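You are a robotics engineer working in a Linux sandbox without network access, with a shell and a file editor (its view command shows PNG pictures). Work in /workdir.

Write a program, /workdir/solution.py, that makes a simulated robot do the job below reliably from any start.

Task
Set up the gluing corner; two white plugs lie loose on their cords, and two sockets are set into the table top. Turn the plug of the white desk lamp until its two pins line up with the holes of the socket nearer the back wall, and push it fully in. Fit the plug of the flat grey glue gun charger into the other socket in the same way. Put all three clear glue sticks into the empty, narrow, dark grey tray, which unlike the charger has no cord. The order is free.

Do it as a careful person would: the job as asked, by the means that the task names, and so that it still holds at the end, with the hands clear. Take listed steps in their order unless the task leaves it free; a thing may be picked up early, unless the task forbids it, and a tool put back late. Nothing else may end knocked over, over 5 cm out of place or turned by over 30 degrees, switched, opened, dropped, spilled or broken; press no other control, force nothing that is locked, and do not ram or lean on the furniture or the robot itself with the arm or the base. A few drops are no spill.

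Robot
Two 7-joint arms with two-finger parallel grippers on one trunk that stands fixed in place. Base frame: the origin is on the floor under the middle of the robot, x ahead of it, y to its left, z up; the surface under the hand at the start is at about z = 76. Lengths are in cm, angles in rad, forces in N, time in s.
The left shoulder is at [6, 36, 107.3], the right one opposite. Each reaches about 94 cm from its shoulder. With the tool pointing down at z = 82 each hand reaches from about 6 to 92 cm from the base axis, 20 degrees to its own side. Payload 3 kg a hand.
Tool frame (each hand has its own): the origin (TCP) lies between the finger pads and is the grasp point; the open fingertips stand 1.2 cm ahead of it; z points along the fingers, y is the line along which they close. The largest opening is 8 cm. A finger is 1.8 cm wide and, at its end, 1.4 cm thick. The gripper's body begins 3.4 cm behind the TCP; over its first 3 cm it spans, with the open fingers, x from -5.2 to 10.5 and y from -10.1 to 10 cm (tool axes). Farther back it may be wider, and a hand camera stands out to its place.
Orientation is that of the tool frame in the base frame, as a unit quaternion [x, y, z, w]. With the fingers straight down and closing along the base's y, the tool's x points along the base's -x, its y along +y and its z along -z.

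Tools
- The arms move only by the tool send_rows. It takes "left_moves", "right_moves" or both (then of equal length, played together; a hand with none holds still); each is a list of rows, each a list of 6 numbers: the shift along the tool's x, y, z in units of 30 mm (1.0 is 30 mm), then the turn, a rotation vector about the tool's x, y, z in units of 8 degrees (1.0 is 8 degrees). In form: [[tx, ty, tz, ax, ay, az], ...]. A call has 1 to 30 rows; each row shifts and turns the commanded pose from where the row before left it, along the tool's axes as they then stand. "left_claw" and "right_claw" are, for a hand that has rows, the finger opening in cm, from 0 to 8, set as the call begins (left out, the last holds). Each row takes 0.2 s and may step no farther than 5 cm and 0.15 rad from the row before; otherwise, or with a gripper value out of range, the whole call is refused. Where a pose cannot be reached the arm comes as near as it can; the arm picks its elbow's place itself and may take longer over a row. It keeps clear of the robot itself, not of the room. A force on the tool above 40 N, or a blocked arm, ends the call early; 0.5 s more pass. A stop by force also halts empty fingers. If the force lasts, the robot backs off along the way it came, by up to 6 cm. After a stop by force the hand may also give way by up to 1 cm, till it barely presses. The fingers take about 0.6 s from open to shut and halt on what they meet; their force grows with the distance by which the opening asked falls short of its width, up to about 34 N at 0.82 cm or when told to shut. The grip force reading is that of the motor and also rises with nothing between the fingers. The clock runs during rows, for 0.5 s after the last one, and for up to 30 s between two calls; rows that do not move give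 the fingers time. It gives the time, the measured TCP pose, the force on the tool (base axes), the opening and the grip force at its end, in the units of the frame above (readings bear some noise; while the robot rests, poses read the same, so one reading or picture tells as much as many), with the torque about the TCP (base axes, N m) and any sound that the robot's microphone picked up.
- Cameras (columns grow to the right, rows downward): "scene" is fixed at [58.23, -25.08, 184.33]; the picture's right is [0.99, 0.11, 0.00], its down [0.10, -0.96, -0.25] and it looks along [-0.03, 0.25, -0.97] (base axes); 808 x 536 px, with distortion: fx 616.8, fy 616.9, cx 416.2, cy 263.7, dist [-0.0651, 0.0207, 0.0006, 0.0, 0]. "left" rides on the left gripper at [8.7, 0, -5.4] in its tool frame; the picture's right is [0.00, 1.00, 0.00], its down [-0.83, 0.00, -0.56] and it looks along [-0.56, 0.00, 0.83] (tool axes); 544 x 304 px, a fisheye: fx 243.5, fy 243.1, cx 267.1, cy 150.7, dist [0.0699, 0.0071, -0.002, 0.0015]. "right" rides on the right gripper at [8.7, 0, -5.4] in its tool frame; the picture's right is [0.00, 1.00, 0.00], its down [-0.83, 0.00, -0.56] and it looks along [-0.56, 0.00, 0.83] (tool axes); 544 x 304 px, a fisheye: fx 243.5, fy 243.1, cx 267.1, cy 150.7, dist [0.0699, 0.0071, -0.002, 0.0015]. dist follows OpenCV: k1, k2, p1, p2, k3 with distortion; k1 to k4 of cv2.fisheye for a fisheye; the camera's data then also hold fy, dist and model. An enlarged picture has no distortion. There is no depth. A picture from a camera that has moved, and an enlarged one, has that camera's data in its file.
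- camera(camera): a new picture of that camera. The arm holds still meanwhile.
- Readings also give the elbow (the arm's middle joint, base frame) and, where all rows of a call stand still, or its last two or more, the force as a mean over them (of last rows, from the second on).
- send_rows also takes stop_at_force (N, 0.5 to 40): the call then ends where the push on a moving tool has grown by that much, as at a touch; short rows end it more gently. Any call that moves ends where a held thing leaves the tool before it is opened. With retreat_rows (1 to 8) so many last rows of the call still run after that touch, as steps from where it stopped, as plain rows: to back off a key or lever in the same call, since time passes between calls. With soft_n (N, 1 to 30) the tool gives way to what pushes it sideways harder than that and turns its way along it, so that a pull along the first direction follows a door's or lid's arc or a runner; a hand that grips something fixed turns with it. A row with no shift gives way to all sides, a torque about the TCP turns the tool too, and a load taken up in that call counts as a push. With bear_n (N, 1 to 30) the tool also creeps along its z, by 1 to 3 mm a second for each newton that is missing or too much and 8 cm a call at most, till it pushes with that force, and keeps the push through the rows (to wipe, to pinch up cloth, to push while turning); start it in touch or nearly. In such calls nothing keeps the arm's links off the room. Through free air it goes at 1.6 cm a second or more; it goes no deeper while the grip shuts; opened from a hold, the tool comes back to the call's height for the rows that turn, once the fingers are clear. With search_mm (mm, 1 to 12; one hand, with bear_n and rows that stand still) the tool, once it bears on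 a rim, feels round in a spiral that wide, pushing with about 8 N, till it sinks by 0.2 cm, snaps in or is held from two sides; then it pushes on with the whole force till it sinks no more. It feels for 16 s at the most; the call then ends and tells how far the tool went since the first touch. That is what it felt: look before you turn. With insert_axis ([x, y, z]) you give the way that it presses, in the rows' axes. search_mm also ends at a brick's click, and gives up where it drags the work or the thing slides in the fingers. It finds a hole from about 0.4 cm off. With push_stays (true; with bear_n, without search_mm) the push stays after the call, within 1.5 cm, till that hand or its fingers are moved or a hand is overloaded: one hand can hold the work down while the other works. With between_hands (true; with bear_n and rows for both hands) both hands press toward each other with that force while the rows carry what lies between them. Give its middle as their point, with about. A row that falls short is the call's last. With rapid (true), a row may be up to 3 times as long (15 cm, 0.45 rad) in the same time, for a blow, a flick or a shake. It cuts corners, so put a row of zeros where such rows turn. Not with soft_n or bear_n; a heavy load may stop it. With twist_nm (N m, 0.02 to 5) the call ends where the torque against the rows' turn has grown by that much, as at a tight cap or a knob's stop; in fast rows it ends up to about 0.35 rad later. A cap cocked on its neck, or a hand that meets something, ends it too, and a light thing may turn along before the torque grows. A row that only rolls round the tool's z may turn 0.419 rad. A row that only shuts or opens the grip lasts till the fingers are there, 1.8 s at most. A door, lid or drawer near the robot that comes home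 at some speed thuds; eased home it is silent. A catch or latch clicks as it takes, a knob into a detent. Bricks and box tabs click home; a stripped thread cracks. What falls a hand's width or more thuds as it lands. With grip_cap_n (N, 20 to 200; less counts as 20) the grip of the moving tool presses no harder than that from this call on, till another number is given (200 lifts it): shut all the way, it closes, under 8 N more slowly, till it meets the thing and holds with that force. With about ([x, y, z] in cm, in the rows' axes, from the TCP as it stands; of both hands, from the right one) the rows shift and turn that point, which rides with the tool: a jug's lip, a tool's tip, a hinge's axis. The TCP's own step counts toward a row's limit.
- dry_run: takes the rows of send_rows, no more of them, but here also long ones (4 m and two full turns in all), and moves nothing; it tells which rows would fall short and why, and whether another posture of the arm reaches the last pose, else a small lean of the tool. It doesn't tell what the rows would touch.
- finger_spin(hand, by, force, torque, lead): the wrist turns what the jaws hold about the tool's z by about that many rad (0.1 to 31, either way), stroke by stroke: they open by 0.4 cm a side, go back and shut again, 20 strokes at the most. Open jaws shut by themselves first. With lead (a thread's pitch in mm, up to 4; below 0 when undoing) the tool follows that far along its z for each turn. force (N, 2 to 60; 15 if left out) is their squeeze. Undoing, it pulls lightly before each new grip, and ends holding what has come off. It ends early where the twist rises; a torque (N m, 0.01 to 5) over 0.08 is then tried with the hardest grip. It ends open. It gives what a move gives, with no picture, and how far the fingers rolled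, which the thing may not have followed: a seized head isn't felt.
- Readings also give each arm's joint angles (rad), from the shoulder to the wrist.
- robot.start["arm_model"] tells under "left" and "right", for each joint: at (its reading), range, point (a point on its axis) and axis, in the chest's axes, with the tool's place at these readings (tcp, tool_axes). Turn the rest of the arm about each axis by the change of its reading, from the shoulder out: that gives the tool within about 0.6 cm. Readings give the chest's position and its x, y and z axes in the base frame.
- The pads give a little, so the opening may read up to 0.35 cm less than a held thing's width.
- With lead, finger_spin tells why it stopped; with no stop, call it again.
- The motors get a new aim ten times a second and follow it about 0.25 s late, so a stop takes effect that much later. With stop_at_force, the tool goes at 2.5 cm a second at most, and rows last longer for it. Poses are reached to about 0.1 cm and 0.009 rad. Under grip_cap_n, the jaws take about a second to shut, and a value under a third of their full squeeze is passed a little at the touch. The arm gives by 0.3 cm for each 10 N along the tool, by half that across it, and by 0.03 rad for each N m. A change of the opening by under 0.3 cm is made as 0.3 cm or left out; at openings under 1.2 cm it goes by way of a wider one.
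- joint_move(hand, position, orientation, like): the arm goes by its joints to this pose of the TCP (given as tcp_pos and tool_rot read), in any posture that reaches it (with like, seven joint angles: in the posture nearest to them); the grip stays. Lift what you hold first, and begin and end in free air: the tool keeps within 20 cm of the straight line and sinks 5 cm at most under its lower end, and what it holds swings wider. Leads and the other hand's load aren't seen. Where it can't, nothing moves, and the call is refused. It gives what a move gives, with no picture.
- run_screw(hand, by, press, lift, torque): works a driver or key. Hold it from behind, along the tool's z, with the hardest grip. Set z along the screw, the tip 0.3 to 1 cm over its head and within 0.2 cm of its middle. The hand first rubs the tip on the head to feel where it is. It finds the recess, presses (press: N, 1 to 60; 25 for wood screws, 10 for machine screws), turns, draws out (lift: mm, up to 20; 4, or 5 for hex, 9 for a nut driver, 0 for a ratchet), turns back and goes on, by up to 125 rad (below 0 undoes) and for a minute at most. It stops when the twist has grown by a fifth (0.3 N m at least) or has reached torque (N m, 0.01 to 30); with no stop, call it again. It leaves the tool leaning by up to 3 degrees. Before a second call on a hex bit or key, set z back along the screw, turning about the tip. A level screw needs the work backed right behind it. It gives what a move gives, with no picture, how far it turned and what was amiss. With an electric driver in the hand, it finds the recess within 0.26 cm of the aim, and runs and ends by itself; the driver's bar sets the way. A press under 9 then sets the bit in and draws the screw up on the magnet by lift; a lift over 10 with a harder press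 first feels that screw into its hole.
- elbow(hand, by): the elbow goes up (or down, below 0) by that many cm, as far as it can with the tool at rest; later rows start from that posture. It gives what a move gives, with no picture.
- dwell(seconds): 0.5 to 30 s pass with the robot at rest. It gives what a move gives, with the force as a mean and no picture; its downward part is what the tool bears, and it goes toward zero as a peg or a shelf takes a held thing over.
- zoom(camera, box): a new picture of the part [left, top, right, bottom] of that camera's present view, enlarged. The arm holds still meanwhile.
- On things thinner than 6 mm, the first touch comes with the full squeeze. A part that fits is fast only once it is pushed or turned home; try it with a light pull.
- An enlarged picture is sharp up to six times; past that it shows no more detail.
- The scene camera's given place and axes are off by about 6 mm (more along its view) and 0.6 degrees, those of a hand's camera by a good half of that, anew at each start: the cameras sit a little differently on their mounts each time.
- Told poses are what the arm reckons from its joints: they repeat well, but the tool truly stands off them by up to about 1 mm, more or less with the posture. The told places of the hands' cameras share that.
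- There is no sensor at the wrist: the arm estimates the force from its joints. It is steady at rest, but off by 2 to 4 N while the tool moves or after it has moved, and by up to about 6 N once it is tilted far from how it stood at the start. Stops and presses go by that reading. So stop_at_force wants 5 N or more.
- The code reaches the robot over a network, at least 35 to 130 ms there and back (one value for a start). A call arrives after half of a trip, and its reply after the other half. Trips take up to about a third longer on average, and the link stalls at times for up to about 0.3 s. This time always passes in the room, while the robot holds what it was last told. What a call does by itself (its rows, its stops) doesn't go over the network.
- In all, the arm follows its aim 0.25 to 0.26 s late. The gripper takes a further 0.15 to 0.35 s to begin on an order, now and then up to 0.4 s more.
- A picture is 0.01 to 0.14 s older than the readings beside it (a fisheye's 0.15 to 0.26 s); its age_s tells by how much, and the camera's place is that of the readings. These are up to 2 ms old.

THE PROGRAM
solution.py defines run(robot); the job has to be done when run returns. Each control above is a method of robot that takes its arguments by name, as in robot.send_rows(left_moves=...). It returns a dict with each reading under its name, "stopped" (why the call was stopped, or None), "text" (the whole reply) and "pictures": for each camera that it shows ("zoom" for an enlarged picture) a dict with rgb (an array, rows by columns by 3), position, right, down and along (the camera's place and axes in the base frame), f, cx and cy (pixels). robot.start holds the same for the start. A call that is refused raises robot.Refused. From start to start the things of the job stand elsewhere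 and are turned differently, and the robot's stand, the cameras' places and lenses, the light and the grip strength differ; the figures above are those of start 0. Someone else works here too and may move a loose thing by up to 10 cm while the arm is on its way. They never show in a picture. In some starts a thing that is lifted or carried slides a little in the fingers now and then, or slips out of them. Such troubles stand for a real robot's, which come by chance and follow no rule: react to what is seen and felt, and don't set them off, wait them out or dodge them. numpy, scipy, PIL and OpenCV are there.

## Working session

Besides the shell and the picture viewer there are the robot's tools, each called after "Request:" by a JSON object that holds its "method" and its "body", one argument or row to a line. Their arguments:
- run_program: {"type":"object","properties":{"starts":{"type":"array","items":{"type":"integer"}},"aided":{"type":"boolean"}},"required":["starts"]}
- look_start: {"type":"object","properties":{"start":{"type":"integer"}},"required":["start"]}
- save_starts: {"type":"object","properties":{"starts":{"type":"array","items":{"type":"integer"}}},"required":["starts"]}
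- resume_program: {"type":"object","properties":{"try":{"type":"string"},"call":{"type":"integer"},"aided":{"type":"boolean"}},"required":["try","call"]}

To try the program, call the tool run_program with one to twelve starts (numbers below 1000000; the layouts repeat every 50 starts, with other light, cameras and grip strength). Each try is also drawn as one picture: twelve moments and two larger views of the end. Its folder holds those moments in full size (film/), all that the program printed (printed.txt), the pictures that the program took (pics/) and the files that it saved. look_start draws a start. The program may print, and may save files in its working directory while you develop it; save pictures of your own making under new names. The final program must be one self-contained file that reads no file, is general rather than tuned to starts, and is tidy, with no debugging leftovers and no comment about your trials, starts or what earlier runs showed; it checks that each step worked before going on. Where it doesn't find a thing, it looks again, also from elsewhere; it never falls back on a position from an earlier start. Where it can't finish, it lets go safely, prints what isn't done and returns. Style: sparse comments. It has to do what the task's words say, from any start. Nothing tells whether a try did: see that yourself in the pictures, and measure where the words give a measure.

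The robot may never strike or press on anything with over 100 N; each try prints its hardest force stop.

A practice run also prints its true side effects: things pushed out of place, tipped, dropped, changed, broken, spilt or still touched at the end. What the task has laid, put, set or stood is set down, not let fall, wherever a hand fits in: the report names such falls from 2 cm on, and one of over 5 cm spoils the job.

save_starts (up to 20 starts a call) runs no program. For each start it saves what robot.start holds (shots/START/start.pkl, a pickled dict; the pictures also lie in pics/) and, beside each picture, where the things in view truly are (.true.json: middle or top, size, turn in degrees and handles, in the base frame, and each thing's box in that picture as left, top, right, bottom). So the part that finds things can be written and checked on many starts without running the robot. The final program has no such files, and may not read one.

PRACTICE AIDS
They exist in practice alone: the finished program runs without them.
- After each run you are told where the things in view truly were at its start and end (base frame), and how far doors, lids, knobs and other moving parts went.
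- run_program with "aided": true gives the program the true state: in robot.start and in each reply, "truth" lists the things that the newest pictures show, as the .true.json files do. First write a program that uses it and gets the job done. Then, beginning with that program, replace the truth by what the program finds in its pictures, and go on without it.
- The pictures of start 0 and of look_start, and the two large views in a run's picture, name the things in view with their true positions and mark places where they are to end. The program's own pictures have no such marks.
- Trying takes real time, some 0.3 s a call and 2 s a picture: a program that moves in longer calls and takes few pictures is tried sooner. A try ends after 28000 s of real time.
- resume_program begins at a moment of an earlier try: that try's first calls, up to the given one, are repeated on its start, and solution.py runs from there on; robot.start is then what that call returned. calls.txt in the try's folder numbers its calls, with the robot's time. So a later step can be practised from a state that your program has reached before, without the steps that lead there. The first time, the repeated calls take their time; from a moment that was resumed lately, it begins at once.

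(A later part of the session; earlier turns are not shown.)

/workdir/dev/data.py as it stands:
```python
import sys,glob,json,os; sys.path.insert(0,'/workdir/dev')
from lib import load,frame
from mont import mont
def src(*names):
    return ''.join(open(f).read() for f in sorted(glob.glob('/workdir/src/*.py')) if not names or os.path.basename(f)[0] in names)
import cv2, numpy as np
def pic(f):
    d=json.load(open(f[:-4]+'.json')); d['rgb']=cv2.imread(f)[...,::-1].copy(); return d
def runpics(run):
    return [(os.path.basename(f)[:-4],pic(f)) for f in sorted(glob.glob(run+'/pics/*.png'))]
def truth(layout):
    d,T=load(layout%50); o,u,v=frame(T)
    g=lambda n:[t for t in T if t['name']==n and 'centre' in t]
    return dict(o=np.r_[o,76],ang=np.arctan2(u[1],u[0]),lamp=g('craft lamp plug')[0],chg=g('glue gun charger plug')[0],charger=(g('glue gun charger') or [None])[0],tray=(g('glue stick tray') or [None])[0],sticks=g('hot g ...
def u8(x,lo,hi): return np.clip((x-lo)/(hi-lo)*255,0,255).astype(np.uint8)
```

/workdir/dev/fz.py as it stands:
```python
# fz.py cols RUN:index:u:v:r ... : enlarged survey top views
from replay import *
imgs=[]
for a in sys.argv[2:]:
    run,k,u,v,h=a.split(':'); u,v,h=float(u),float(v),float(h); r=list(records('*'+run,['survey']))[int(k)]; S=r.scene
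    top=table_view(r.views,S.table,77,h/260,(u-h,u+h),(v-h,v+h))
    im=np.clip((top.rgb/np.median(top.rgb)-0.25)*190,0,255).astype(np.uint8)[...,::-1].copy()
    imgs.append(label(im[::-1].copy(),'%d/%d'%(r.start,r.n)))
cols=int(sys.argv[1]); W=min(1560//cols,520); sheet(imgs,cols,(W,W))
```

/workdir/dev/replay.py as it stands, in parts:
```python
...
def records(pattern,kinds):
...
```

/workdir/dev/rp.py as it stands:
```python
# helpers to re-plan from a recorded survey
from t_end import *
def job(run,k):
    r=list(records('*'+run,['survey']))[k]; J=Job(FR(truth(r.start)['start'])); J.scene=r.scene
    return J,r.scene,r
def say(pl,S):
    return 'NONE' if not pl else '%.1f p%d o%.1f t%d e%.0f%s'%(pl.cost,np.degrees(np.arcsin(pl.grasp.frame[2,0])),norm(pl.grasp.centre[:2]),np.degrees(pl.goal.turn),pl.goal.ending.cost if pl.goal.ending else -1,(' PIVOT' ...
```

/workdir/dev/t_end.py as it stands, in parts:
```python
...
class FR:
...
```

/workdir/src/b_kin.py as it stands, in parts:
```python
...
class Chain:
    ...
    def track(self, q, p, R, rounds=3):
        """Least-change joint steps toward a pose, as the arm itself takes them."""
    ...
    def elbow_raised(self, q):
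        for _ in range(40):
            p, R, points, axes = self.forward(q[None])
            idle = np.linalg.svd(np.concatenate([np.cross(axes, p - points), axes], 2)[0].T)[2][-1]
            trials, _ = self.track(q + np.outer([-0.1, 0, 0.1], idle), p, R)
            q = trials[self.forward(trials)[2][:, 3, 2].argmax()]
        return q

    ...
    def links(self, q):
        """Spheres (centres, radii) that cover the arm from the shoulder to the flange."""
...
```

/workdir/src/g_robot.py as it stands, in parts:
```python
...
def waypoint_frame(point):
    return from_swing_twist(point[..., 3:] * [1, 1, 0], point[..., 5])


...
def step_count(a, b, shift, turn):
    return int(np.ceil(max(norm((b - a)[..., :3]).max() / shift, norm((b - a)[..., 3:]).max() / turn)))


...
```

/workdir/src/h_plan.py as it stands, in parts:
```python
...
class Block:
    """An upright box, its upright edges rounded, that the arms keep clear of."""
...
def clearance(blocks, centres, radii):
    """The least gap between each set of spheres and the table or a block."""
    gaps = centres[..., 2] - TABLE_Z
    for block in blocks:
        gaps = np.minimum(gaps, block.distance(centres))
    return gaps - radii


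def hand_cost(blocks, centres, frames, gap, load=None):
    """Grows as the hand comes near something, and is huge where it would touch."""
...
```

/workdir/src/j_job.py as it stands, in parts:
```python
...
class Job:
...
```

View /workdir/dev/a.png

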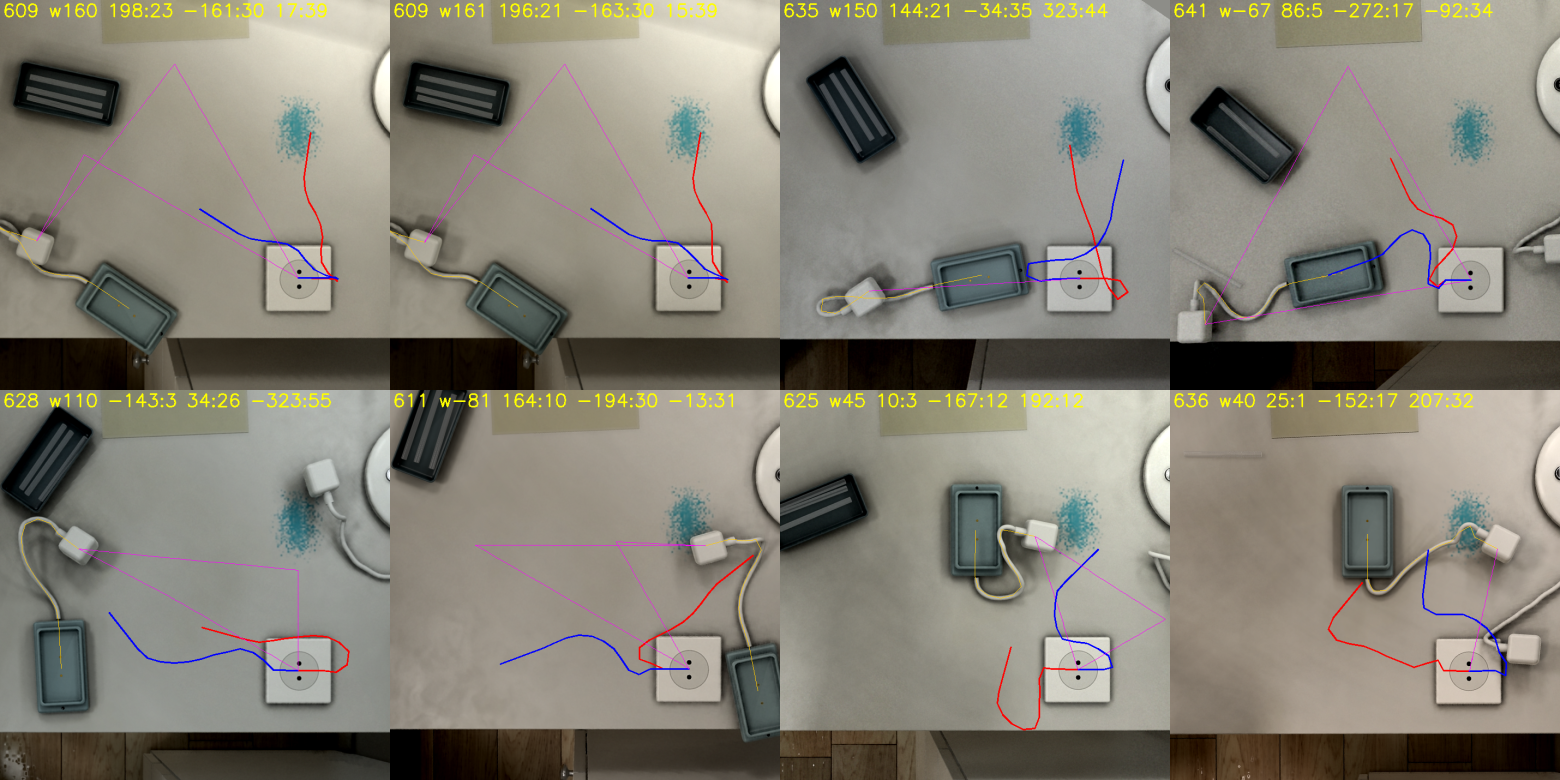

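```bash
cd /workdir; sed -n '/^\[127 /,/^\[151 /p' runs/058_start602/log.txt | cut -c1-150; sed -n 130,146p runs/058_start602/calls.txt | cut -c1-150; ls runs/058_start602/pics | tr '\n' ' ' | cut -c1-2500 | tail -c 1200; cat dev/mn.py
```

```text
[127 224s] boxes (1.86 0.74 0.95 1.52) (1.02 1.58 0.63 0.64)
[127 224s] plugs (((-19.00 0.00) 1.00 -12.20 100.00 21.50 17.50) ((-2.00 7.00) 0.78 -2.60 -16.40 20.50 18.00))
[127 224s]       TRUTH glue gun charger plug err [0.01 0.08 -0.05] z 77.20 yaw err 0.15 tilt 0.00 true 0
[127 224s]       TRUTH craft lamp plug err [-0.08 -0.08 -0.08] z 77.70 yaw err 0.26 tilt 39.95 true 39
[127 224s] sticks (((-58.30 20.60) -0.28) ((-54.30 57.60) -0.45) ((-51.60 24.90) 0.21) ((-57.20 58.00) -0.35) ((-54.50 62.00) -0.29) ((-46.20 61.20) -
[127 224s] STEP lamp
[127 224s] ending -158 31.83 31.83 [-0.86 3.51] [0.00 0.00]
[127 224s] ending 22 23.00 23.00 [-0.86 3.51] [0.00 0.00]
[127 224s] plan right 18.94 grasp [-0.00 -0.57 0.19] 72.00 skew 0.00 goal [-10.66 5.95 1.48] turn -30.00
[127 224s] travel right [89.68 -17.02 85.86] 0.74
[129 254s] plug seen [-0.06 0.09 0.24] 0.39 34.46
[129 254s]       TRUTH craft lamp plug err [-0.09 -0.04 0.11] z 77.70 yaw err 1.12 tilt 34.46 true 39
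[129 254s] plan right 20.48 grasp [-0.00 -1.50 0.32] 51.00 skew 22.00 goal [0.26 -0.00 1.19] turn 21.67
[132 262s] gap 3.55
[133 262s] held [0.91 0.07 1.55] was [0.70 -0.07 1.47] [-0.02 -5.23 -0.44] 0.49
[133 262s]       TRUTH craft lamp plug err [-0.08 0.01 0.15] z 77.70 yaw err -0.12 tilt 39.67 true 39
[134 264s] gap 3.55
[135 264s] held [0.86 0.04 1.58] was [0.91 0.07 1.55] [1.02 -0.34 0.32] 0.43
[135 264s]       TRUTH craft lamp plug err [-0.16 0.11 0.08] z 80.10 yaw err -0.25 tilt 40.01 true 39
[135 264s] carry cost 1.80 58.55 turn -0.82
[136 267s] carry cost 0.00 0.20 turn -0.19
[138 271s] let go 3.55
[140 274s] SETBACK the thing cannot be carried there in this grasp
[148 280s] lamps (((-0.80 15.80 -0.90) -94 0.41) ((-20.60 -20.60 11.10) -49 0.35))
[149 280s] boxes (2.00 0.60 1.18 1.28) (1.03 1.18 0.61 0.61)
[150 280s] plugs (((-19.00 0.00) 1.00 -12.20 100.00 11.50 19.50) ((-38.00 -10.00) 0.62 -136.40 -63.90 18.50 18.50) ((-23.00 -0.00) 0.62 -47.30 -9.60 1
[150 280s]       TRUTH glue gun charger plug err [0.01 0.08 -0.05] z 77.20 yaw err 0.15 tilt 0.00 true 0
[150 280s]       TRUTH craft lamp plug err [8.71 0.95 -3.49] z 81.70 yaw err -157.39 tilt 5.27 true 136
[150 280s] sticks (((-58.30 20.80) -0.22) ((-25.30 12.30) 0.12) ((-54.80 55.50) 0.11) ((-50.70 23.60) 0.17) ((-58.40 57.00) -0.04) ((-54.50 61.70) -0.
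[150 280s] STEP lamp
[150 280s] ending -183 25.39 25.39 [-7.02 0.64] [0.00 0.00]
[150 280s] ending -3 28.84 28.84 [-7.02 0.64] [0.00 0.00]
[150 280s] plan right 3.40 grasp [0.00 0.60 0.55] -20.00 skew 0.00 goal [0.00 0.00 1.20] turn -183.23
[150 280s] travel right [77.61 -21.45 86.74] 0.69
[151 312s]    stopped: stopped in row 28 (right hand): the force on the tool passed its limit at 40 N (the readings are from after th
130 257.8 s send_rows
131 259.8 s send_rows
132 261.7 s send_rows
133 261.8 s zoom
134 264.2 s send_rows
135 264.3 s zoom
136 267.3 s send_rows
137 269.4 s send_rows
138 271.0 s send_rows
139 272.2 s send_rows
140 273.7 s send_rows
141 280.0 s send_rows
142 280.2 s camera
143 280.3 s zoom
144 280.4 s zoom
145 280.5 s zoom
146 280.6 s zoom
zoom.png 118_zoom.json 118_zoom.png 119_zoom.json 119_zoom.png 120_zoom.json 120_zoom.png 121_zoom.json 121_zoom.png 122_zoom.json 122_zoom.png 123_zoom.json 123_zoom.png 126_zoom.json 126_zoom.png 139_scene.json 139_scene.png 140_zoom.json 140_zoom.png 141_zoom.json 141_zoom.png 142_zoom.json 142_zoom.png 143_zoom.json 143_zoom.png 144_zoom.json 144_zoom.png 145_zoom.json 145_zoom.png 146_zoom.json 146_zoom.png 147_zoom.json 147_zoom.png 150_zoom.json 150_zoom.png 154_zoom.json 154_zoom.png 156_zoom.json 156_zoom.png 164_scene.json 164_scene.png 165_zoom.json 165_zoom.png 166_zoom.json 166_zoom.png 167_zoom.json 167_zoom.png 168_zoom.json 168_zoom.png 169_zoom.json 169_zoom.png 170_zoom.json 170_zoom.png 171_zoom.json 171_zoom.png 172_zoom.json 172_zoom.png 176_scene.json 176_scene.png 177_zoom.json 177_zoom.png 178_zoom.json 178_zoom.png 179_zoom.json 179_zoom.png 180_zoom.json 180_zoom.png 181_zoom.json 181_zoom.png 182_zoom.json 182_zoom.png 183_zoom.json 183_zoom.png 184_zoom.json 184_zoom.png 187_right.json 187_right.png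 188_zoom.json 188_zoom.png 189_zoom.json 189_zoom.png 190_zoom.json 190_zoom.png 194_left.json 194_left.png 195_zoom.json 195_zoom.png 196_zoom.json 196_zoo
# mn.py RUN cols n,n,n [aspect]: montage of the pictures with these numbers
import sys,glob,cv2,numpy as np
d=glob.glob('/workdir/runs/'+sys.argv[1]+'*')[-1]; F=[sorted(glob.glob('%s/pics/%03d_*.png'%(d,int(n))))[0] for n in sys.argv[3].split(',')]
c=int(sys.argv[2]); W=min(1560//c,520); H=int(W*float(sys.argv[4] if len(sys.argv)>4 else 0.62)); I=[]
for f in F:
    im=cv2.imread(f); s=min(W/im.shape[1],H/im.shape[0]); im=cv2.resize(im,None,fx=s,fy=s,interpolation=cv2.INTER_AREA)[:H,:W]; o=np.zeros((H,W,3),np.uint8); o[:im.shape[0],:im.shape[1]]=np.clip(im*(150/np.median(im)),0,255); cv2.putText(o,f.split('/')[-1][:-4],(4,16),0,0.55,(0,255,255),2); I.append(o)
I+=[I[0]*0]*(-len(I)%c); cv2.imwrite('/workdir/dev/a.png',np.vstack([np.hstack(I[i:i+c]) for i in range(0,len(I),c)]))
```

```bash
cd /workdir; ls runs/058_start602/pics | grep png | sed -n '40,85p' | tr '\n' ' '; cd dev;  python3 fz.py 3 058_start602:2:-4:9:14 058_start602:3:-4:9:14 058_start602:4:-8:12:18; cp a.png b.png; cd ..; python3 dev/mn.py 058_start602 3 123,126,139 0.8;  python3 - <<'E'
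import cv2,numpy as np
a=cv2.imread('/workdir/dev/a.png'); b=cv2.imread('/workdir/dev/b.png'); b=cv2.resize(b,(1560,520)); cv2.imwrite('/workdir/dev/a.png',np.vstack([b,a]))
E
```

```text
090_zoom.png 092_zoom.png 094_zoom.png 095_zoom.png 098_zoom.png 110_zoom.png 115_scene.png 116_zoom.png 117_zoom.png 118_zoom.png 119_zoom.png 120_zoom.png 121_zoom.png 122_zoom.png 123_zoom.png 126_zoom.png 139_scene.png 140_zoom.png 141_zoom.png 142_zoom.png 143_zoom.png 144_zoom.png 145_zoom.png 146_zoom.png 147_zoom.png 150_zoom.png 154_zoom.png 156_zoom.png 164_scene.png 165_zoom.png 166_zoom.png 167_zoom.png 168_zoom.png 169_zoom.png 170_zoom.png 171_zoom.png 172_zoom.png 176_scene.png 177_zoom.png 178_zoom.png 179_zoom.png 180_zoom.png 181_zoom.png 182_zoom.png 183_zoom.png 184_zoom.png 
```

View /workdir/dev/a.png

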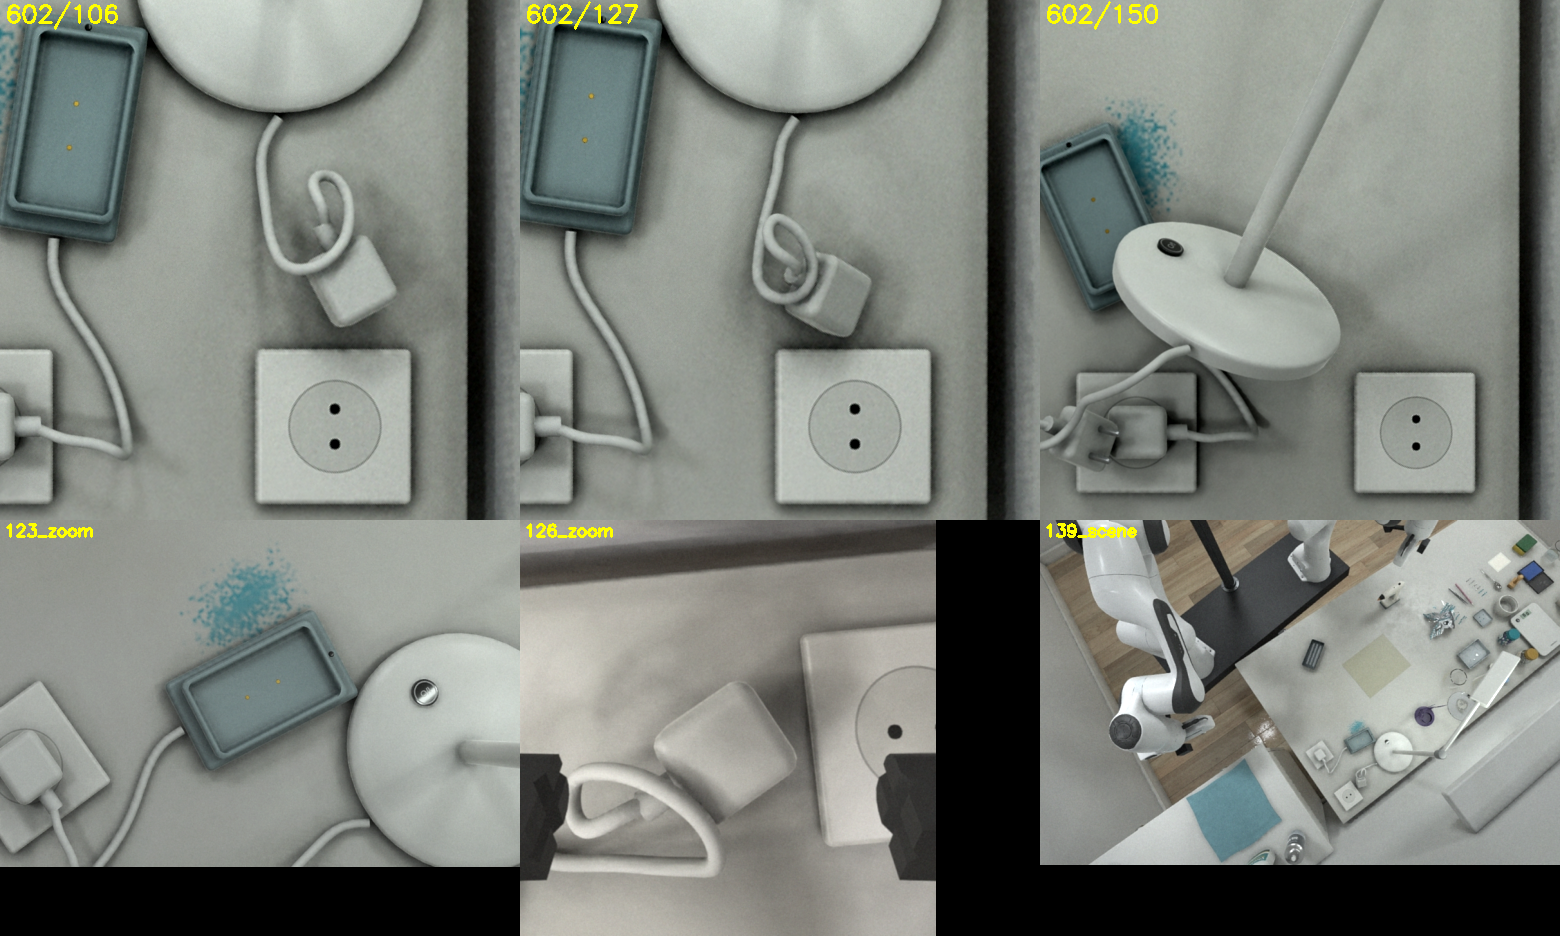

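```bash
cd /workdir/dev; cat t7.py; python3 t7.py 058_start602 0; cd ..; python3 dev/mn.py 058_start602 3 150,154,156 1
```

```text
from rp import *
r=list(records(sys.argv[1],['carry']))[int(sys.argv[2])]; J=Job(FR(truth(r.start)['start'])); ch=J.rig.arms[0].chain
blocks=[]
for p,h,ro in r.blocks: b=Block(p,-h,h,ro); blocks.append(b)
q=r.joints[None]; print(r.path)
for a,b in zip(r.path[:-1],r.path[1:]):
    for p in np.linspace(a,b,step_count(a,b,4,.22)+1)[1:]:
        F=waypoint_frame(p[None]); q,e=ch.track(q,p[None,:3],F)
        print(p,q[0],'miss %.2f hand %.1f arm %.1f'%(e[0],hand_cost(blocks,p[None,:3],F,4.8,r.load[None])[0],clearance(blocks,*ch.links(q)).min()))
balls,radii,body=hand_spheres(4.8); W=balls@F[0].T+p[:3]; g=clearance(blocks,W,radii)
for k in np.argsort(g)[:5]: print(balls[k],W[k],g[k],k<body)
[[ 88.98 -16.59  82.18  -0.03  -0.29  -0.11]
 [ 88.98 -16.59  82.5   -0.03  -0.29  -0.11]
 [ 89.16 -20.35  82.5   -0.08  -0.59  -0.12]
 [ 89.33 -24.11  82.5   -0.13  -0.89  -0.13]
 [ 89.33 -24.11  78.4   -0.13  -0.89  -0.13]]
[ 88.98 -16.59  82.5   -0.03  -0.29  -0.11] [ 0.02  1.41  0.67  0.61 -0.87  1.01 -2.55] miss 0.00 hand 0.0 arm 10.0
[ 89.07 -18.47  82.5   -0.06  -0.44  -0.11] [-0.1   1.26  0.61  0.96 -1.01  0.75 -2.35] miss 0.01 hand 0.0 arm 11.8
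[ 89.16 -20.35  82.5   -0.08  -0.59  -0.12] [-0.12  1.18  0.5   1.1  -1.16  0.54 -2.16] miss 0.00 hand 0.0 arm 8.8
[ 89.25 -22.23  82.5   -0.1   -0.74  -0.12] [-0.09  1.13  0.34  1.16 -1.36  0.37 -1.88] miss 0.00 hand 0.0 arm 5.6
[ 89.33 -24.11  82.5   -0.13  -0.89  -0.13] [-0.    1.11  0.14  1.15 -1.66  0.24 -1.47] miss 0.00 hand 0.0 arm 0.6
[ 89.33 -24.11  80.45  -0.13  -0.89  -0.13] [ 0.01  1.16  0.13  1.11 -1.69  0.23 -1.44] miss 0.00 hand 0.8 arm 0.2
[ 89.33 -24.11  78.4   -0.13  -0.89  -0.13] [ 0.01  1.21  0.12  1.06 -1.71  0.23 -1.41] miss 0.00 hand 100.9 arm -0.2
[-0.5 -3.4  0.8] [ 90.09 -20.79  77.47] 0.16548283667815722 False
[-0.5 -2.8  0.8] [ 90.01 -21.38  77.47] 0.17372188683470424 False
[-0.5  2.8  0.8] [ 89.28 -26.93  77.55] 0.25061968829593295 False
[-0.5  3.4  0.8] [ 89.2  -27.53  77.56] 0.2588587384524942 False
[-0.5 -3.4  0. ] [ 89.47 -20.7   77.96] 0.6640557788589859 False
```

View /workdir/dev/a.png

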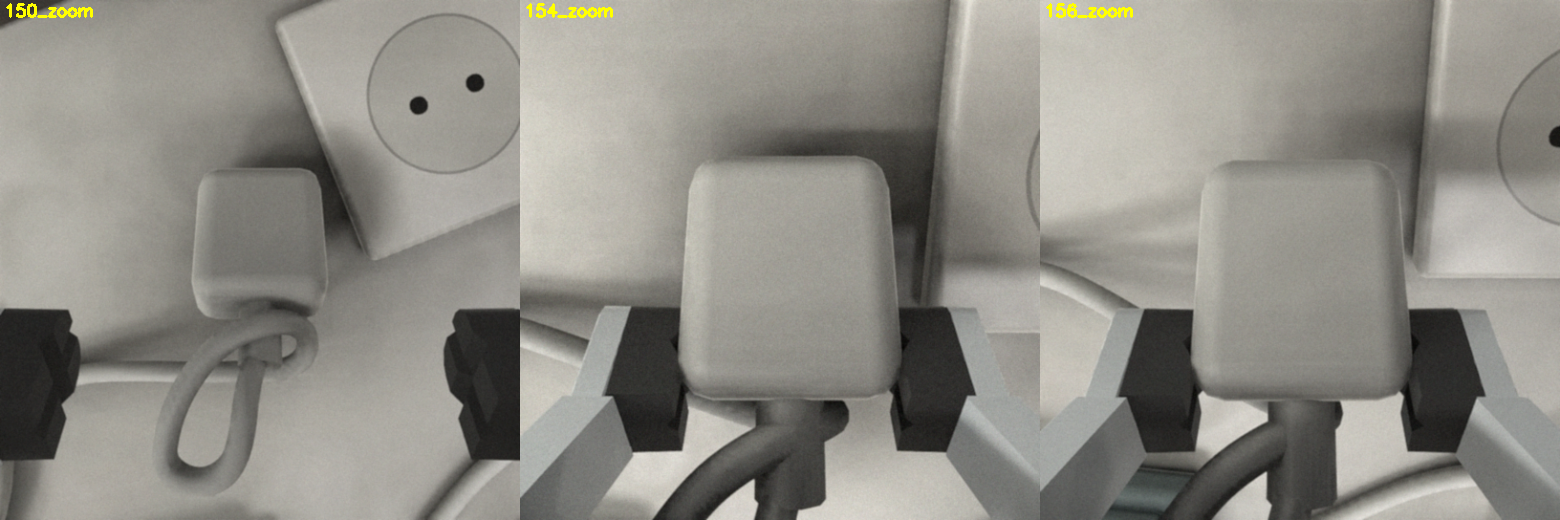

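```bash
cd /workdir/dev; cat ../src/b_kin.py; cat > t8.py <<'E'
from rp import *
for r in records(sys.argv[1],['carry']):
    J=Job(FR(truth(r.start)['start'])); ch=J.rig.arms[int(r.name=='left')].chain
    blocks=[Block(p,-h,h,ro) for p,h,ro in r.blocks]
    out=[]
    for q in (r.joints, ch.elbow_raised(r.joints)):
        q0=q; q=q[None]; miss=0; arm=9; hand=0
        for a,b in zip(r.path[:-1],r.path[1:]):
            for p in np.linspace(a,b,step_count(a,b,4,.22)+1)[1:]:
                F=waypoint_frame(p[None]); q,e=ch.track(q,p[None,:3],F)
                miss=max(miss,e[0]); arm=min(arm,clearance(blocks,*ch.links(q)).min()); hand=max(hand,hand_cost(blocks,p[None,:3],F,4.8)[0])
        out.append('q3 %.1f miss %.2f arm %.1f hand %.0f'%(q0[2],miss,arm,hand))
    print(r.run,r.n,' | '.join(out),q[0])
E
python3 t8.py '05[2-8]*'
```

```text
# ---------------------------------------------------------------- arm model

class Chain:
    """Kinematics of one arm, for whole batches of postures."""

    def __init__(self, model, chest):
        self.zero = np.array(model["at"])
        self.low, self.high = np.array(model["range"]).T
        self.points = np.array(model["point"]) + chest
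        self.axes = unit(model["axis"])
        self.tcp = np.array(model["tcp"]) + chest
        self.frame = Rotation.from_matrix(np.array(model["tool_axes"]).T).as_matrix()
        self.shoulder = self.points[1]
        cross = np.cross(self.axes[:, None], np.eye(3)).transpose(0, 2, 1)
        self.cross, self.cross2 = cross, cross @ cross

    def forward(self, q):
        R, t = np.tile(np.eye(3), (len(q), 1, 1)), np.zeros((len(q), 3))
        sin, cos = np.sin(q - self.zero), np.cos(q - self.zero)
        points, axes = [], []
        for i in range(7):
            points.append(R @ self.points[i] + t)
            axes.append(R @ self.axes[i])
            R = R @ (np.eye(3) + sin[:, i, None, None] * self.cross[i]
                     + (1 - cos[:, i, None, None]) * self.cross2[i])
            t = points[-1] - R @ self.points[i]
        return R @ self.tcp + t, R @ self.frame, np.stack(points, 1), np.stack(axes, 1)

    def track(self, q, p, R, rounds=3):
        """Least-change joint steps toward a pose, as the arm itself takes them."""
        low, high = self.low + 0.03, self.high - 0.03
        low[3] = 0.47
        for k in range(rounds + 1):
            now_p, now_R, points, axes = self.forward(q)
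            slip = np.cross(now_R, R, axis=1).sum(2) / 2
            error = np.concatenate([(p - now_p) / 100, slip], 1)
            if k == rounds:
                return q, np.maximum(norm(p - now_p), 20 * norm(slip))
            J = inv(np.concatenate([np.cross(axes, now_p[:, None] - points) / 100, axes], 2))
            for _ in range(2):
                solved = np.linalg.solve(J @ inv(J) + 2e-5 * np.eye(6), error[..., None])
                step = (inv(J) @ solved)[..., 0]
                free = ((q > low) | (step > 0)) & ((q < high) | (step < 0))
                if free.all():
                    break
                J = J * free[:, None]
            step *= np.minimum(1, 0.25 / (np.abs(step).max(1, keepdims=True) + 1e-9))
            q = np.clip(q + step, low, high)

    def elbow_raised(self, q):
        for _ in range(40):
            p, R, points, axes = self.forward(q[None])
            idle = np.linalg.svd(np.concatenate([np.cross(axes, p - points), axes], 2)[0].T)[2][-1]
            trials, _ = self.track(q + np.outer([-0.1, 0, 0.1], idle), p, R)
            q = trials[self.forward(trials)[2][:, 3, 2].argmax()]
        return q

    def overturn(self, wrist):
        """How far these angles of the last joint lie beyond its range."""
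        return np.maximum(self.low[6] - wrist, wrist - self.high[6])

    def spare_reach(self, p, R):
        """How much farther the arm could stretch with the tool at this pose."""
        z = R[..., 2]
        d = self.shoulder - p + 20.7 * z
        along = dot(d, z)
        return 71.95 - np.hypot(along, norm(d - along[..., None] * z) - 8.8)

    def links(self, q):
        """Spheres (centres, radii) that cover the arm from the shoulder to the flange."""
        p, R, points, axes = self.forward(q)
        shoulder, upper, elbow, wrist = (points[:, i] for i in (1, 2, 3, 5))
        fore = axes[:, 4] * np.sign(dot(axes[:, 4], wrist - elbow))[:, None]
        side, z = axes[:, 5], R[..., 2]
        balls = [(shoulder + f * (upper - shoulder), 6.5) for f in (0.3, 0.55, 0.8)]
        balls += [(elbow + s * axes[:, 3], 6.2) for s in (-5, 0, 5)]
        balls += [(wrist - s * fore, 5.8) for s in (32, 27, 22)]
        balls += [(wrist - s * fore + 8 * side, r) for s, r in ((19, 3.6), (14, 3.4), (9, 3.8), (4, 4.4))]
        balls += [(wrist + s * side, 5.0) for s in (0, 4, 7.5)]
        balls += [(p - s * z, 4.7) for s in (13, 16.5, 20.7, 24.5)]
        return np.stack([c for c, _ in balls], 1), np.array([r for _, r in balls])


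def hand_spheres(gap):
    """Spheres (centres in the tool frame, radii) that cover the hand, its camera and fingers."""
    balls = [(x, y, z, 1.2) for y in (-9, -6.8, -4.5, -2.2, 0, 2.2, 4.5, 6.8, 9)
             for z, w in ((-4.7, 0.8), (-7.2, 1.0), (-9.5, 1.6)) for x in (-w, w)]
    balls += [(x, y, z, 0.6) for x in (-4.7, -3.2) for y in (-1.4, 0, 1.4) for z in (-5.0, -6.4, -7.8)]
    balls += [(9.1, 0, -6.7, 2.2), (6.3, 0, -8.3, 1.0), (-4.6, 4.6, -12.6, 2.8), (-4.6, -4.6, -12.6, 1.0)]
    body = len(balls)
    for s in (-1, 1):
        balls += [(x, s * (gap / 2 + y), z, 0.4) for x in (-0.5, 0.5) for y in (0.4, 1.0) for z in (0.8, 0)]
        balls += [(0, s * (gap / 2 + y), z, r) for y, z, r in ((1.2, -1.2, 0.95), (1.8, -2.5, 1.05))]
    balls = np.array(balls)
    return balls[:, :3], balls[:, 3], body


052_start601 73 q3 -0.2 miss 0.00 arm 1.0 hand 0 | q3 0.2 miss 0.00 arm 0.5 hand 0 [-0.21  1.25  0.48  1.06  0.62  0.57  1.38]
052_start602 75 q3 -0.2 miss 0.00 arm 5.9 hand 0 | q3 -0.2 miss 0.00 arm 5.9 hand 0 [ 0.37  1.2  -0.26  1.12 -0.6   0.22 -2.06]
052_start602 98 q3 -0.5 miss 0.00 arm 6.6 hand 0 | q3 -0.1 miss 0.00 arm 6.6 hand 0 [ 0.51  1.27 -0.4   0.96 -0.33  0.61 -1.62]
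052_start602 121 q3 1.0 miss 0.00 arm 5.8 hand 0 | q3 0.9 miss 0.00 arm 5.8 hand 0 [ 0.31  1.3   0.04  0.81 -0.83  0.82 -1.4 ]
052_start607 145 q3 0.4 miss 0.00 arm -1.2 hand 59 | q3 -0.1 miss 0.00 arm 0.6 hand 59 [ 0.24  1.3  -0.42  1.02 -0.57  0.36 -1.76]
054_start636 29 q3 0.2 miss 0.00 arm 3.6 hand 0 | q3 0.1 miss 0.00 arm 3.6 hand 0 [ 0.56  0.23 -0.09  2.8   0.37  0.84  0.03]
054_start636 132 q3 0.2 miss 0.00 arm 3.7 hand 0 | q3 0.1 miss 0.00 arm 3.7 hand 0 [ 0.56  0.23 -0.09  2.8   0.35  0.84  0.03]
054_start636 158 q3 0.2 miss 0.00 arm 3.6 hand 1 | q3 0.1 miss 0.00 arm 3.6 hand 1 [ 0.57  0.23 -0.09  2.81  0.35  0.83  0.02]
054_start637 113 q3 -0.1 miss 0.00 arm 0.9 hand 0 | q3 -0.0 miss 0.00 arm 0.5 hand 0 [ 0.21  0.93 -0.21  1.56 -0.59  0.13  1.01]
055_start609 144 q3 0.4 miss 0.00 arm 2.5 hand 0 | q3 -0.1 miss 0.00 arm 3.1 hand 0 [ 0.05  1.24 -0.09  1.   -1.07  0.41 -2.07]
055_start609 163 q3 0.3 miss 0.00 arm 2.1 hand 2 | q3 -0.1 miss 0.00 arm 2.5 hand 2 [ 0.06  1.25 -0.15  1.01 -0.81  0.31 -2.41]
055_start609 164 q3 0.3 miss 0.00 arm 2.2 hand 1 | q3 -0.1 miss 0.00 arm 2.6 hand 1 [ 0.06  1.25 -0.15  1.01 -0.81  0.31 -2.41]
055_start609 183 q3 0.4 miss 0.00 arm 4.7 hand 0 | q3 -0.1 miss 0.00 arm 4.7 hand 0 [ 0.11  1.17 -0.16  1.14 -0.62  0.34 -2.6 ]
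055_start609 222 q3 0.1 miss 0.00 arm 1.1 hand 1 | q3 -0.1 miss 0.00 arm 1.6 hand 1 [ 0.03  1.21 -0.08  1.06 -1.32  0.33 -1.89]
055_start609 241 q3 0.2 miss 0.00 arm 4.1 hand 1 | q3 -0.1 miss 0.00 arm 3.7 hand 1 [ 0.06  1.22 -0.1   1.03 -0.77  0.39 -2.42]
055_start609 260 q3 0.0 miss 0.00 arm 1.5 hand 2 | q3 -0.1 miss 0.00 arm 1.9 hand 2 [ 0.04  1.23 -0.11  1.02 -1.19  0.31 -2.03]
055_start609 261 q3 0.0 miss 0.00 arm 1.5 hand 2 | q3 -0.1 miss 0.00 arm 1.9 hand 2 [ 0.04  1.23 -0.11  1.02 -1.19  0.31 -2.03]
055_start609 281 q3 0.3 miss 0.00 arm 2.4 hand 1 | q3 -0.1 miss 0.00 arm 2.8 hand 1 [ 0.06  1.24 -0.13  1.03 -0.85  0.32 -2.37]
055_start648 145 q3 0.1 miss 0.00 arm 5.2 hand 0 | q3 0.0 miss 0.00 arm 5.2 hand 0 [ 0.04  1.17 -0.02  0.91  0.14  1.18  1.78]
058_start602 135 q3 0.7 miss 0.01 arm -0.2 hand 1 | q3 -0.0 miss 0.01 arm -0.3 hand 1 [ 0.49  1.3  -0.57  1.25 -0.19 -0.14 -2.26]
```

```bash
cd /workdir; grep -B7 "cannot be carried" runs/05[2-8]*/log.txt | grep "carry cost\|cannot\|plan \|held" | cut -c6-150; grep -c "" /dev/null; sed -n '/STEP/h;/^\[1[2-5][0-9] /p' runs/055_start648/log.txt | grep -v TRUTH | cut -c1-140 | head -50
```

```text
052_start607/log.txt-[140 239s] held [0.25 0.03 0.55] was [0.32 0.03 0.61] [-0.29 -1.47 -0.53] 0.43
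052_start607/log.txt-[145 246s] held [0.64 0.02 -0.30] was [-0.36 0.03 0.48] [-0.44 -12.28 0.79] 0.30
052_start607/log.txt-[145 246s] carry cost 14.42 137.49 turn 1.11
052_start607/log.txt:[145 246s] SETBACK the thing cannot be carried there in this grasp
055_start609/log.txt-[159 351s] plan right 30.99 grasp [0.50 1.26 0.34] -11.06 skew 0.00 goal [-0.77 7.34 1.09] turn 0.00
055_start609/log.txt-[163 361s] carry cost 22.88 54.10 turn 0.00
055_start609/log.txt-[164 363s] carry cost 20.05 1.48 turn 0.00
055_start609/log.txt:[168 369s] SETBACK the thing cannot be carried there in this grasp
055_start609/log.txt-[256 631s] plan right 47.90 grasp [0.50 1.26 0.34] -9.13 skew 0.00 goal [-1.58 7.56 1.10] turn 0.00
055_start609/log.txt-[260 641s] carry cost 37.88 52.99 turn 0.00
055_start609/log.txt-[261 643s] carry cost 11.31 52.99 turn 0.00
055_start609/log.txt:[264 648s] SETBACK the thing cannot be carried there in this grasp
055_start648/log.txt-[59 108s] plan right 17.70 grasp [0.00 0.00 0.70] 45.00 skew -22.00 goal [0.00 0.00 1.20] turn 5.67
055_start648/log.txt-[63 114s] held [-0.92 -0.02 0.76] was [-0.48 -0.04 0.46] [0.19 -16.46 0.68] 0.41
055_start648/log.txt-[65 117s] held [-0.93 -0.02 0.73] was [-0.92 -0.02 0.76] [-0.34 -0.00 -0.78] 0.47
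055_start648/log.txt:[65 117s] SETBACK the thing cannot be carried there in this grasp
058_start602/log.txt-[135 264s] held [0.86 0.04 1.58] was [0.91 0.07 1.55] [1.02 -0.34 0.32] 0.43
058_start602/log.txt-[135 264s] carry cost 1.80 58.55 turn -0.82
058_start602/log.txt-[136 267s] carry cost 0.00 0.20 turn -0.19
058_start602/log.txt:[140 274s] SETBACK the thing cannot be carried there in this grasp
0
[121 223s] carry cost 0.17 0.14 turn -75.27
[123 228s] tray [-0.69 -0.55 0.00] 0.65 0.55
[126 231s] let go 0.55
[137 238s] lamps (((-3.80 -0.20 -0.90) -70 0.35) ((-21.40 -23.60 11.10) -37 0.86))
[138 238s] boxes (1.84 0.77 1.29 1.35) (1.03 1.64 0.69 0.69)
[139 238s] plugs (((-19.00 0.00) 1.00 -11.00 100.00 9.50 18.00) ((-13.00 -7.00) 1.05 14.00 -19.40 19.00 10.00))
[139 238s] sticks (((-52.40 21.00) 0.10) ((-54.60 55.80) -0.29) ((-57.20 15.50) 0.41) ((-27.20 30.80) -0.55) ((-72.30 28.80) 0.13) ((-71.90 
[139 238s] STEP lamp
[139 238s] ending 11 27.43 27.43 [-6.49 -3.44] [0.00 0.00]
[139 238s] ending -169 13.27 13.27 [-6.49 -3.44] [0.00 0.00]
[139 238s] plan right 21.24 grasp [0.00 0.00 0.40] 0.00 skew 0.00 goal [-9.03 -2.36 2.17] turn -30.00
[139 238s] travel right [78.10 -36.05 86.47] 0.42
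[141 265s] plug seen [0.10 0.00 0.24] 0.56 8.78
[141 265s] plan right 21.31 grasp [0.00 0.00 0.40] 0.00 skew 0.00 goal [-8.94 -2.36 2.16] turn -30.00
[145 273s] carry cost 21.19 0.10 turn -30.09
[147 277s] let go 5.28
[157 285s] lamps (((-0.00 -0.20 -0.90) -70 0.34) ((-21.40 -23.60 11.10) -37 0.86))
[158 285s] boxes (1.87 0.77 1.25 1.24) (1.03 1.64 0.72 0.63)
[159 285s] plugs (((-19.00 0.00) 1.00 -12.20 100.00 5.50 18.50) ((-10.00 -5.00) 0.93 9.10 -24.20 21.00 8.50))
[159 285s] sticks (((-54.60 56.10) 0.05) ((-57.00 15.40) 0.41) ((-53.40 21.70) 0.08) ((-71.70 28.90) 0.00) ((-27.50 30.80) -0.36) ((-70.90 2
[159 285s] STEP lamp
[159 285s] ending 27 22.52 22.52 [-4.99 -2.44] [0.00 0.00]
[159 285s] ending -153 7.37 7.37 [-4.99 -2.44] [0.00 0.00]
[159 285s] plan right 7.09 grasp [0.00 0.00 0.70] 18.00 skew 0.00 goal [-6.39 0.00 1.99] turn -153.26
[159 285s] travel right [81.03 -34.15 86.60] 0.45
```

```bash
cd /workdir; cat dev/exp.py; cat dev/e9.py; cat dev/dbg.py
```

```text
# exp.py SCRIPT [RUN SURVEY_INDEX]: experiment build; embeds the arm model, cameras and a recorded scene
import sys,glob,pickle,base64; sys.path.insert(0,'/workdir/dev')
from data import *
st=truth(0)['start']
keep={'arm_model':st['arm_model'],'chest position':st['chest position']}
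scene=None
if len(sys.argv)>2:
    run=glob.glob('/workdir/runs/*'+sys.argv[2])[-1]; R=[]
    with open(run+'/dump.pkl','rb') as f:
        try:
            while True: R.append(pickle.load(f))
        except EOFError: pass
    scene=[r for r in R if r[0]=='survey'][int(sys.argv[3])][3][1]; keep['view']=scene['views'][1][0][1]; scene=scene['scene']
s=src()+open('/workdir/dev/dbg.py').read()+'''
import pickle,base64
_KEEP,_SCENE=pickle.loads(base64.b64decode(%r))
def _make(x):
    t,v=x
    if t=='pose': return Pose(*v)
    if t=='view': return None
    if t=='scene':
        o=Scene(_make(v['table'])); vars(o).update({k:_make(w) for k,w in v.items()}); return o
    if t=='dict': return {k:_make(w) for k,w in v.items()}
    if t=='list': return [_make(w) for w in v]
    return v
def tr(J,name,cam="right"):
    J.rig.call("camera",camera=cam)
    t=[t for t in _S["truth"] if t["name"].endswith(name) and "centre" in t]
    return t[0] if t else None
def show(J,tag,name="lamp plug",cam="right"):
    t=tr(J,name,cam); a=J.rig.arms[0]
    note(tag,"gap %%.2f"%%a.gap,"F",a.force,"tcp",a.pose.centre,"yaw %%.0f"%%np.degrees(a.point[5]),t and (t["centre"],t["yaw"],t["tilt"],norm(np.array(t["centre"][:2])-[6,-36]))); return t
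class _R:
    def __init__(s,robot):
        s.robot=robot; s.start={**robot.start,**robot.dwell(seconds=0.5),**_KEEP}
        s.start['pictures']={c:robot.camera(camera=c)['pictures'][c] for c in('scene','left','right')}
    def __getattr__(s,k): return getattr(s.robot,k)
def setup(robot):
    J=Job(_R(robot))
    if _SCENE:
        J.scene=_make(_SCENE)
        for n,h in J.scene.homes.items(): J.scene.plugs[n]=h
        J.scene.told_apart=bool(J.scene.homes); c=J.rig.overhead; v=_KEEP['view']; c.shift=c.wide.axes@(v['position']-c.wide.position); c.turn=-rotvec(v['axes']@c.wide.axes.T)
    else: J.find_table()
    J.stowed=3
    return J
def cont(robot):
    J=setup(robot); J.find_table=J.measure_sockets=Scene.read_sticks=lambda *a,**k:None; J.scene.sticks=[]; J.scene.mirages=[]
    J.work(); print(J.undone())
''' % base64.b64encode(pickle.dumps((keep,scene)))+open(sys.argv[1]).read()
compile(s,'solution.py','exec'); open('/workdir/solution.py','w').write(s)
run = cont


import re as _re, time as _time
_S = {"clock": 0, "n": 0, "truth": None, "pic": 0}


def _fmt(x):
    if isinstance(x, np.ndarray): return "[" + " ".join(_fmt(v) for v in x) + "]"
    if isinstance(x, (float, np.floating)): return f"{x:.2f}"
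    if isinstance(x, (list, tuple)): return "(" + " ".join(_fmt(v) for v in x) + ")"
    return str(x)


def note(*a):
    with open("log.txt", "a") as f:
        f.write(f"[{_S['n']} {_S['clock']:.0f}s] " + " ".join(_fmt(x) for x in a) + "\n")


def note_call(name, arguments, reply):
    _S["n"] += 1
    _S["clock"] = reply.get("clock", _S["clock"])
    if reply.get("truth"): _S["truth"] = reply["truth"]
    if reply.get("stopped"): note("   stopped:", reply["stopped"][:110])
    for line in reply["text"].split("\n"):
        if name not in ("zoom", "camera") and not line.startswith(("left_", "right_", "chest", "clock", "right joints", "left joints", "stopped in", "stops so far", "hardest press")):
            note("   text:", line[:200])


def check(name, centre, frame=None):
    things = [t for t in _S["truth"] or [] if t["name"].endswith(name) and "centre" in t and t.get("size")]
    if not things: return
    t = min(things, key=lambda t: norm(np.array(t["centre"]) - centre))
    extra = [] if frame is None else ["yaw err", wrap(np.degrees(bearing(frame[:, 0])) - t["yaw"], 360 if "plug" in name else 180), "tilt", np.degrees(np.arccos(min(frame[2, 2], 1))), "true", t["tilt"]]
    note("      TRUTH", t["name"], "err", centre - t["centre"], "z", t["centre"][2], *extra)


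def _plain(x):
    if isinstance(x, View):
        return ("view", {**{k: v for k, v in vars(x).items() if k not in ("rgb", "cache")}, "key": int(x.rgb[::7, ::11].astype(int).sum())})
    if isinstance(x, Pose): return ("pose", (x.centre, x.frame, x.score))
    if isinstance(x, Scene): return ("scene", {k: _plain(v) for k, v in vars(x).items()})
    if isinstance(x, dict): return ("dict", {k: _plain(v) for k, v in x.items()})
    if isinstance(x, (list, tuple)): return ("list", [_plain(v) for v in x])
    return ("raw", x)


def dump(kind, **things):
    import pickle
    with open("dump.pkl", "ab") as f:
        pickle.dump((kind, _S["n"], _S["truth"], _plain(things)), f)
```

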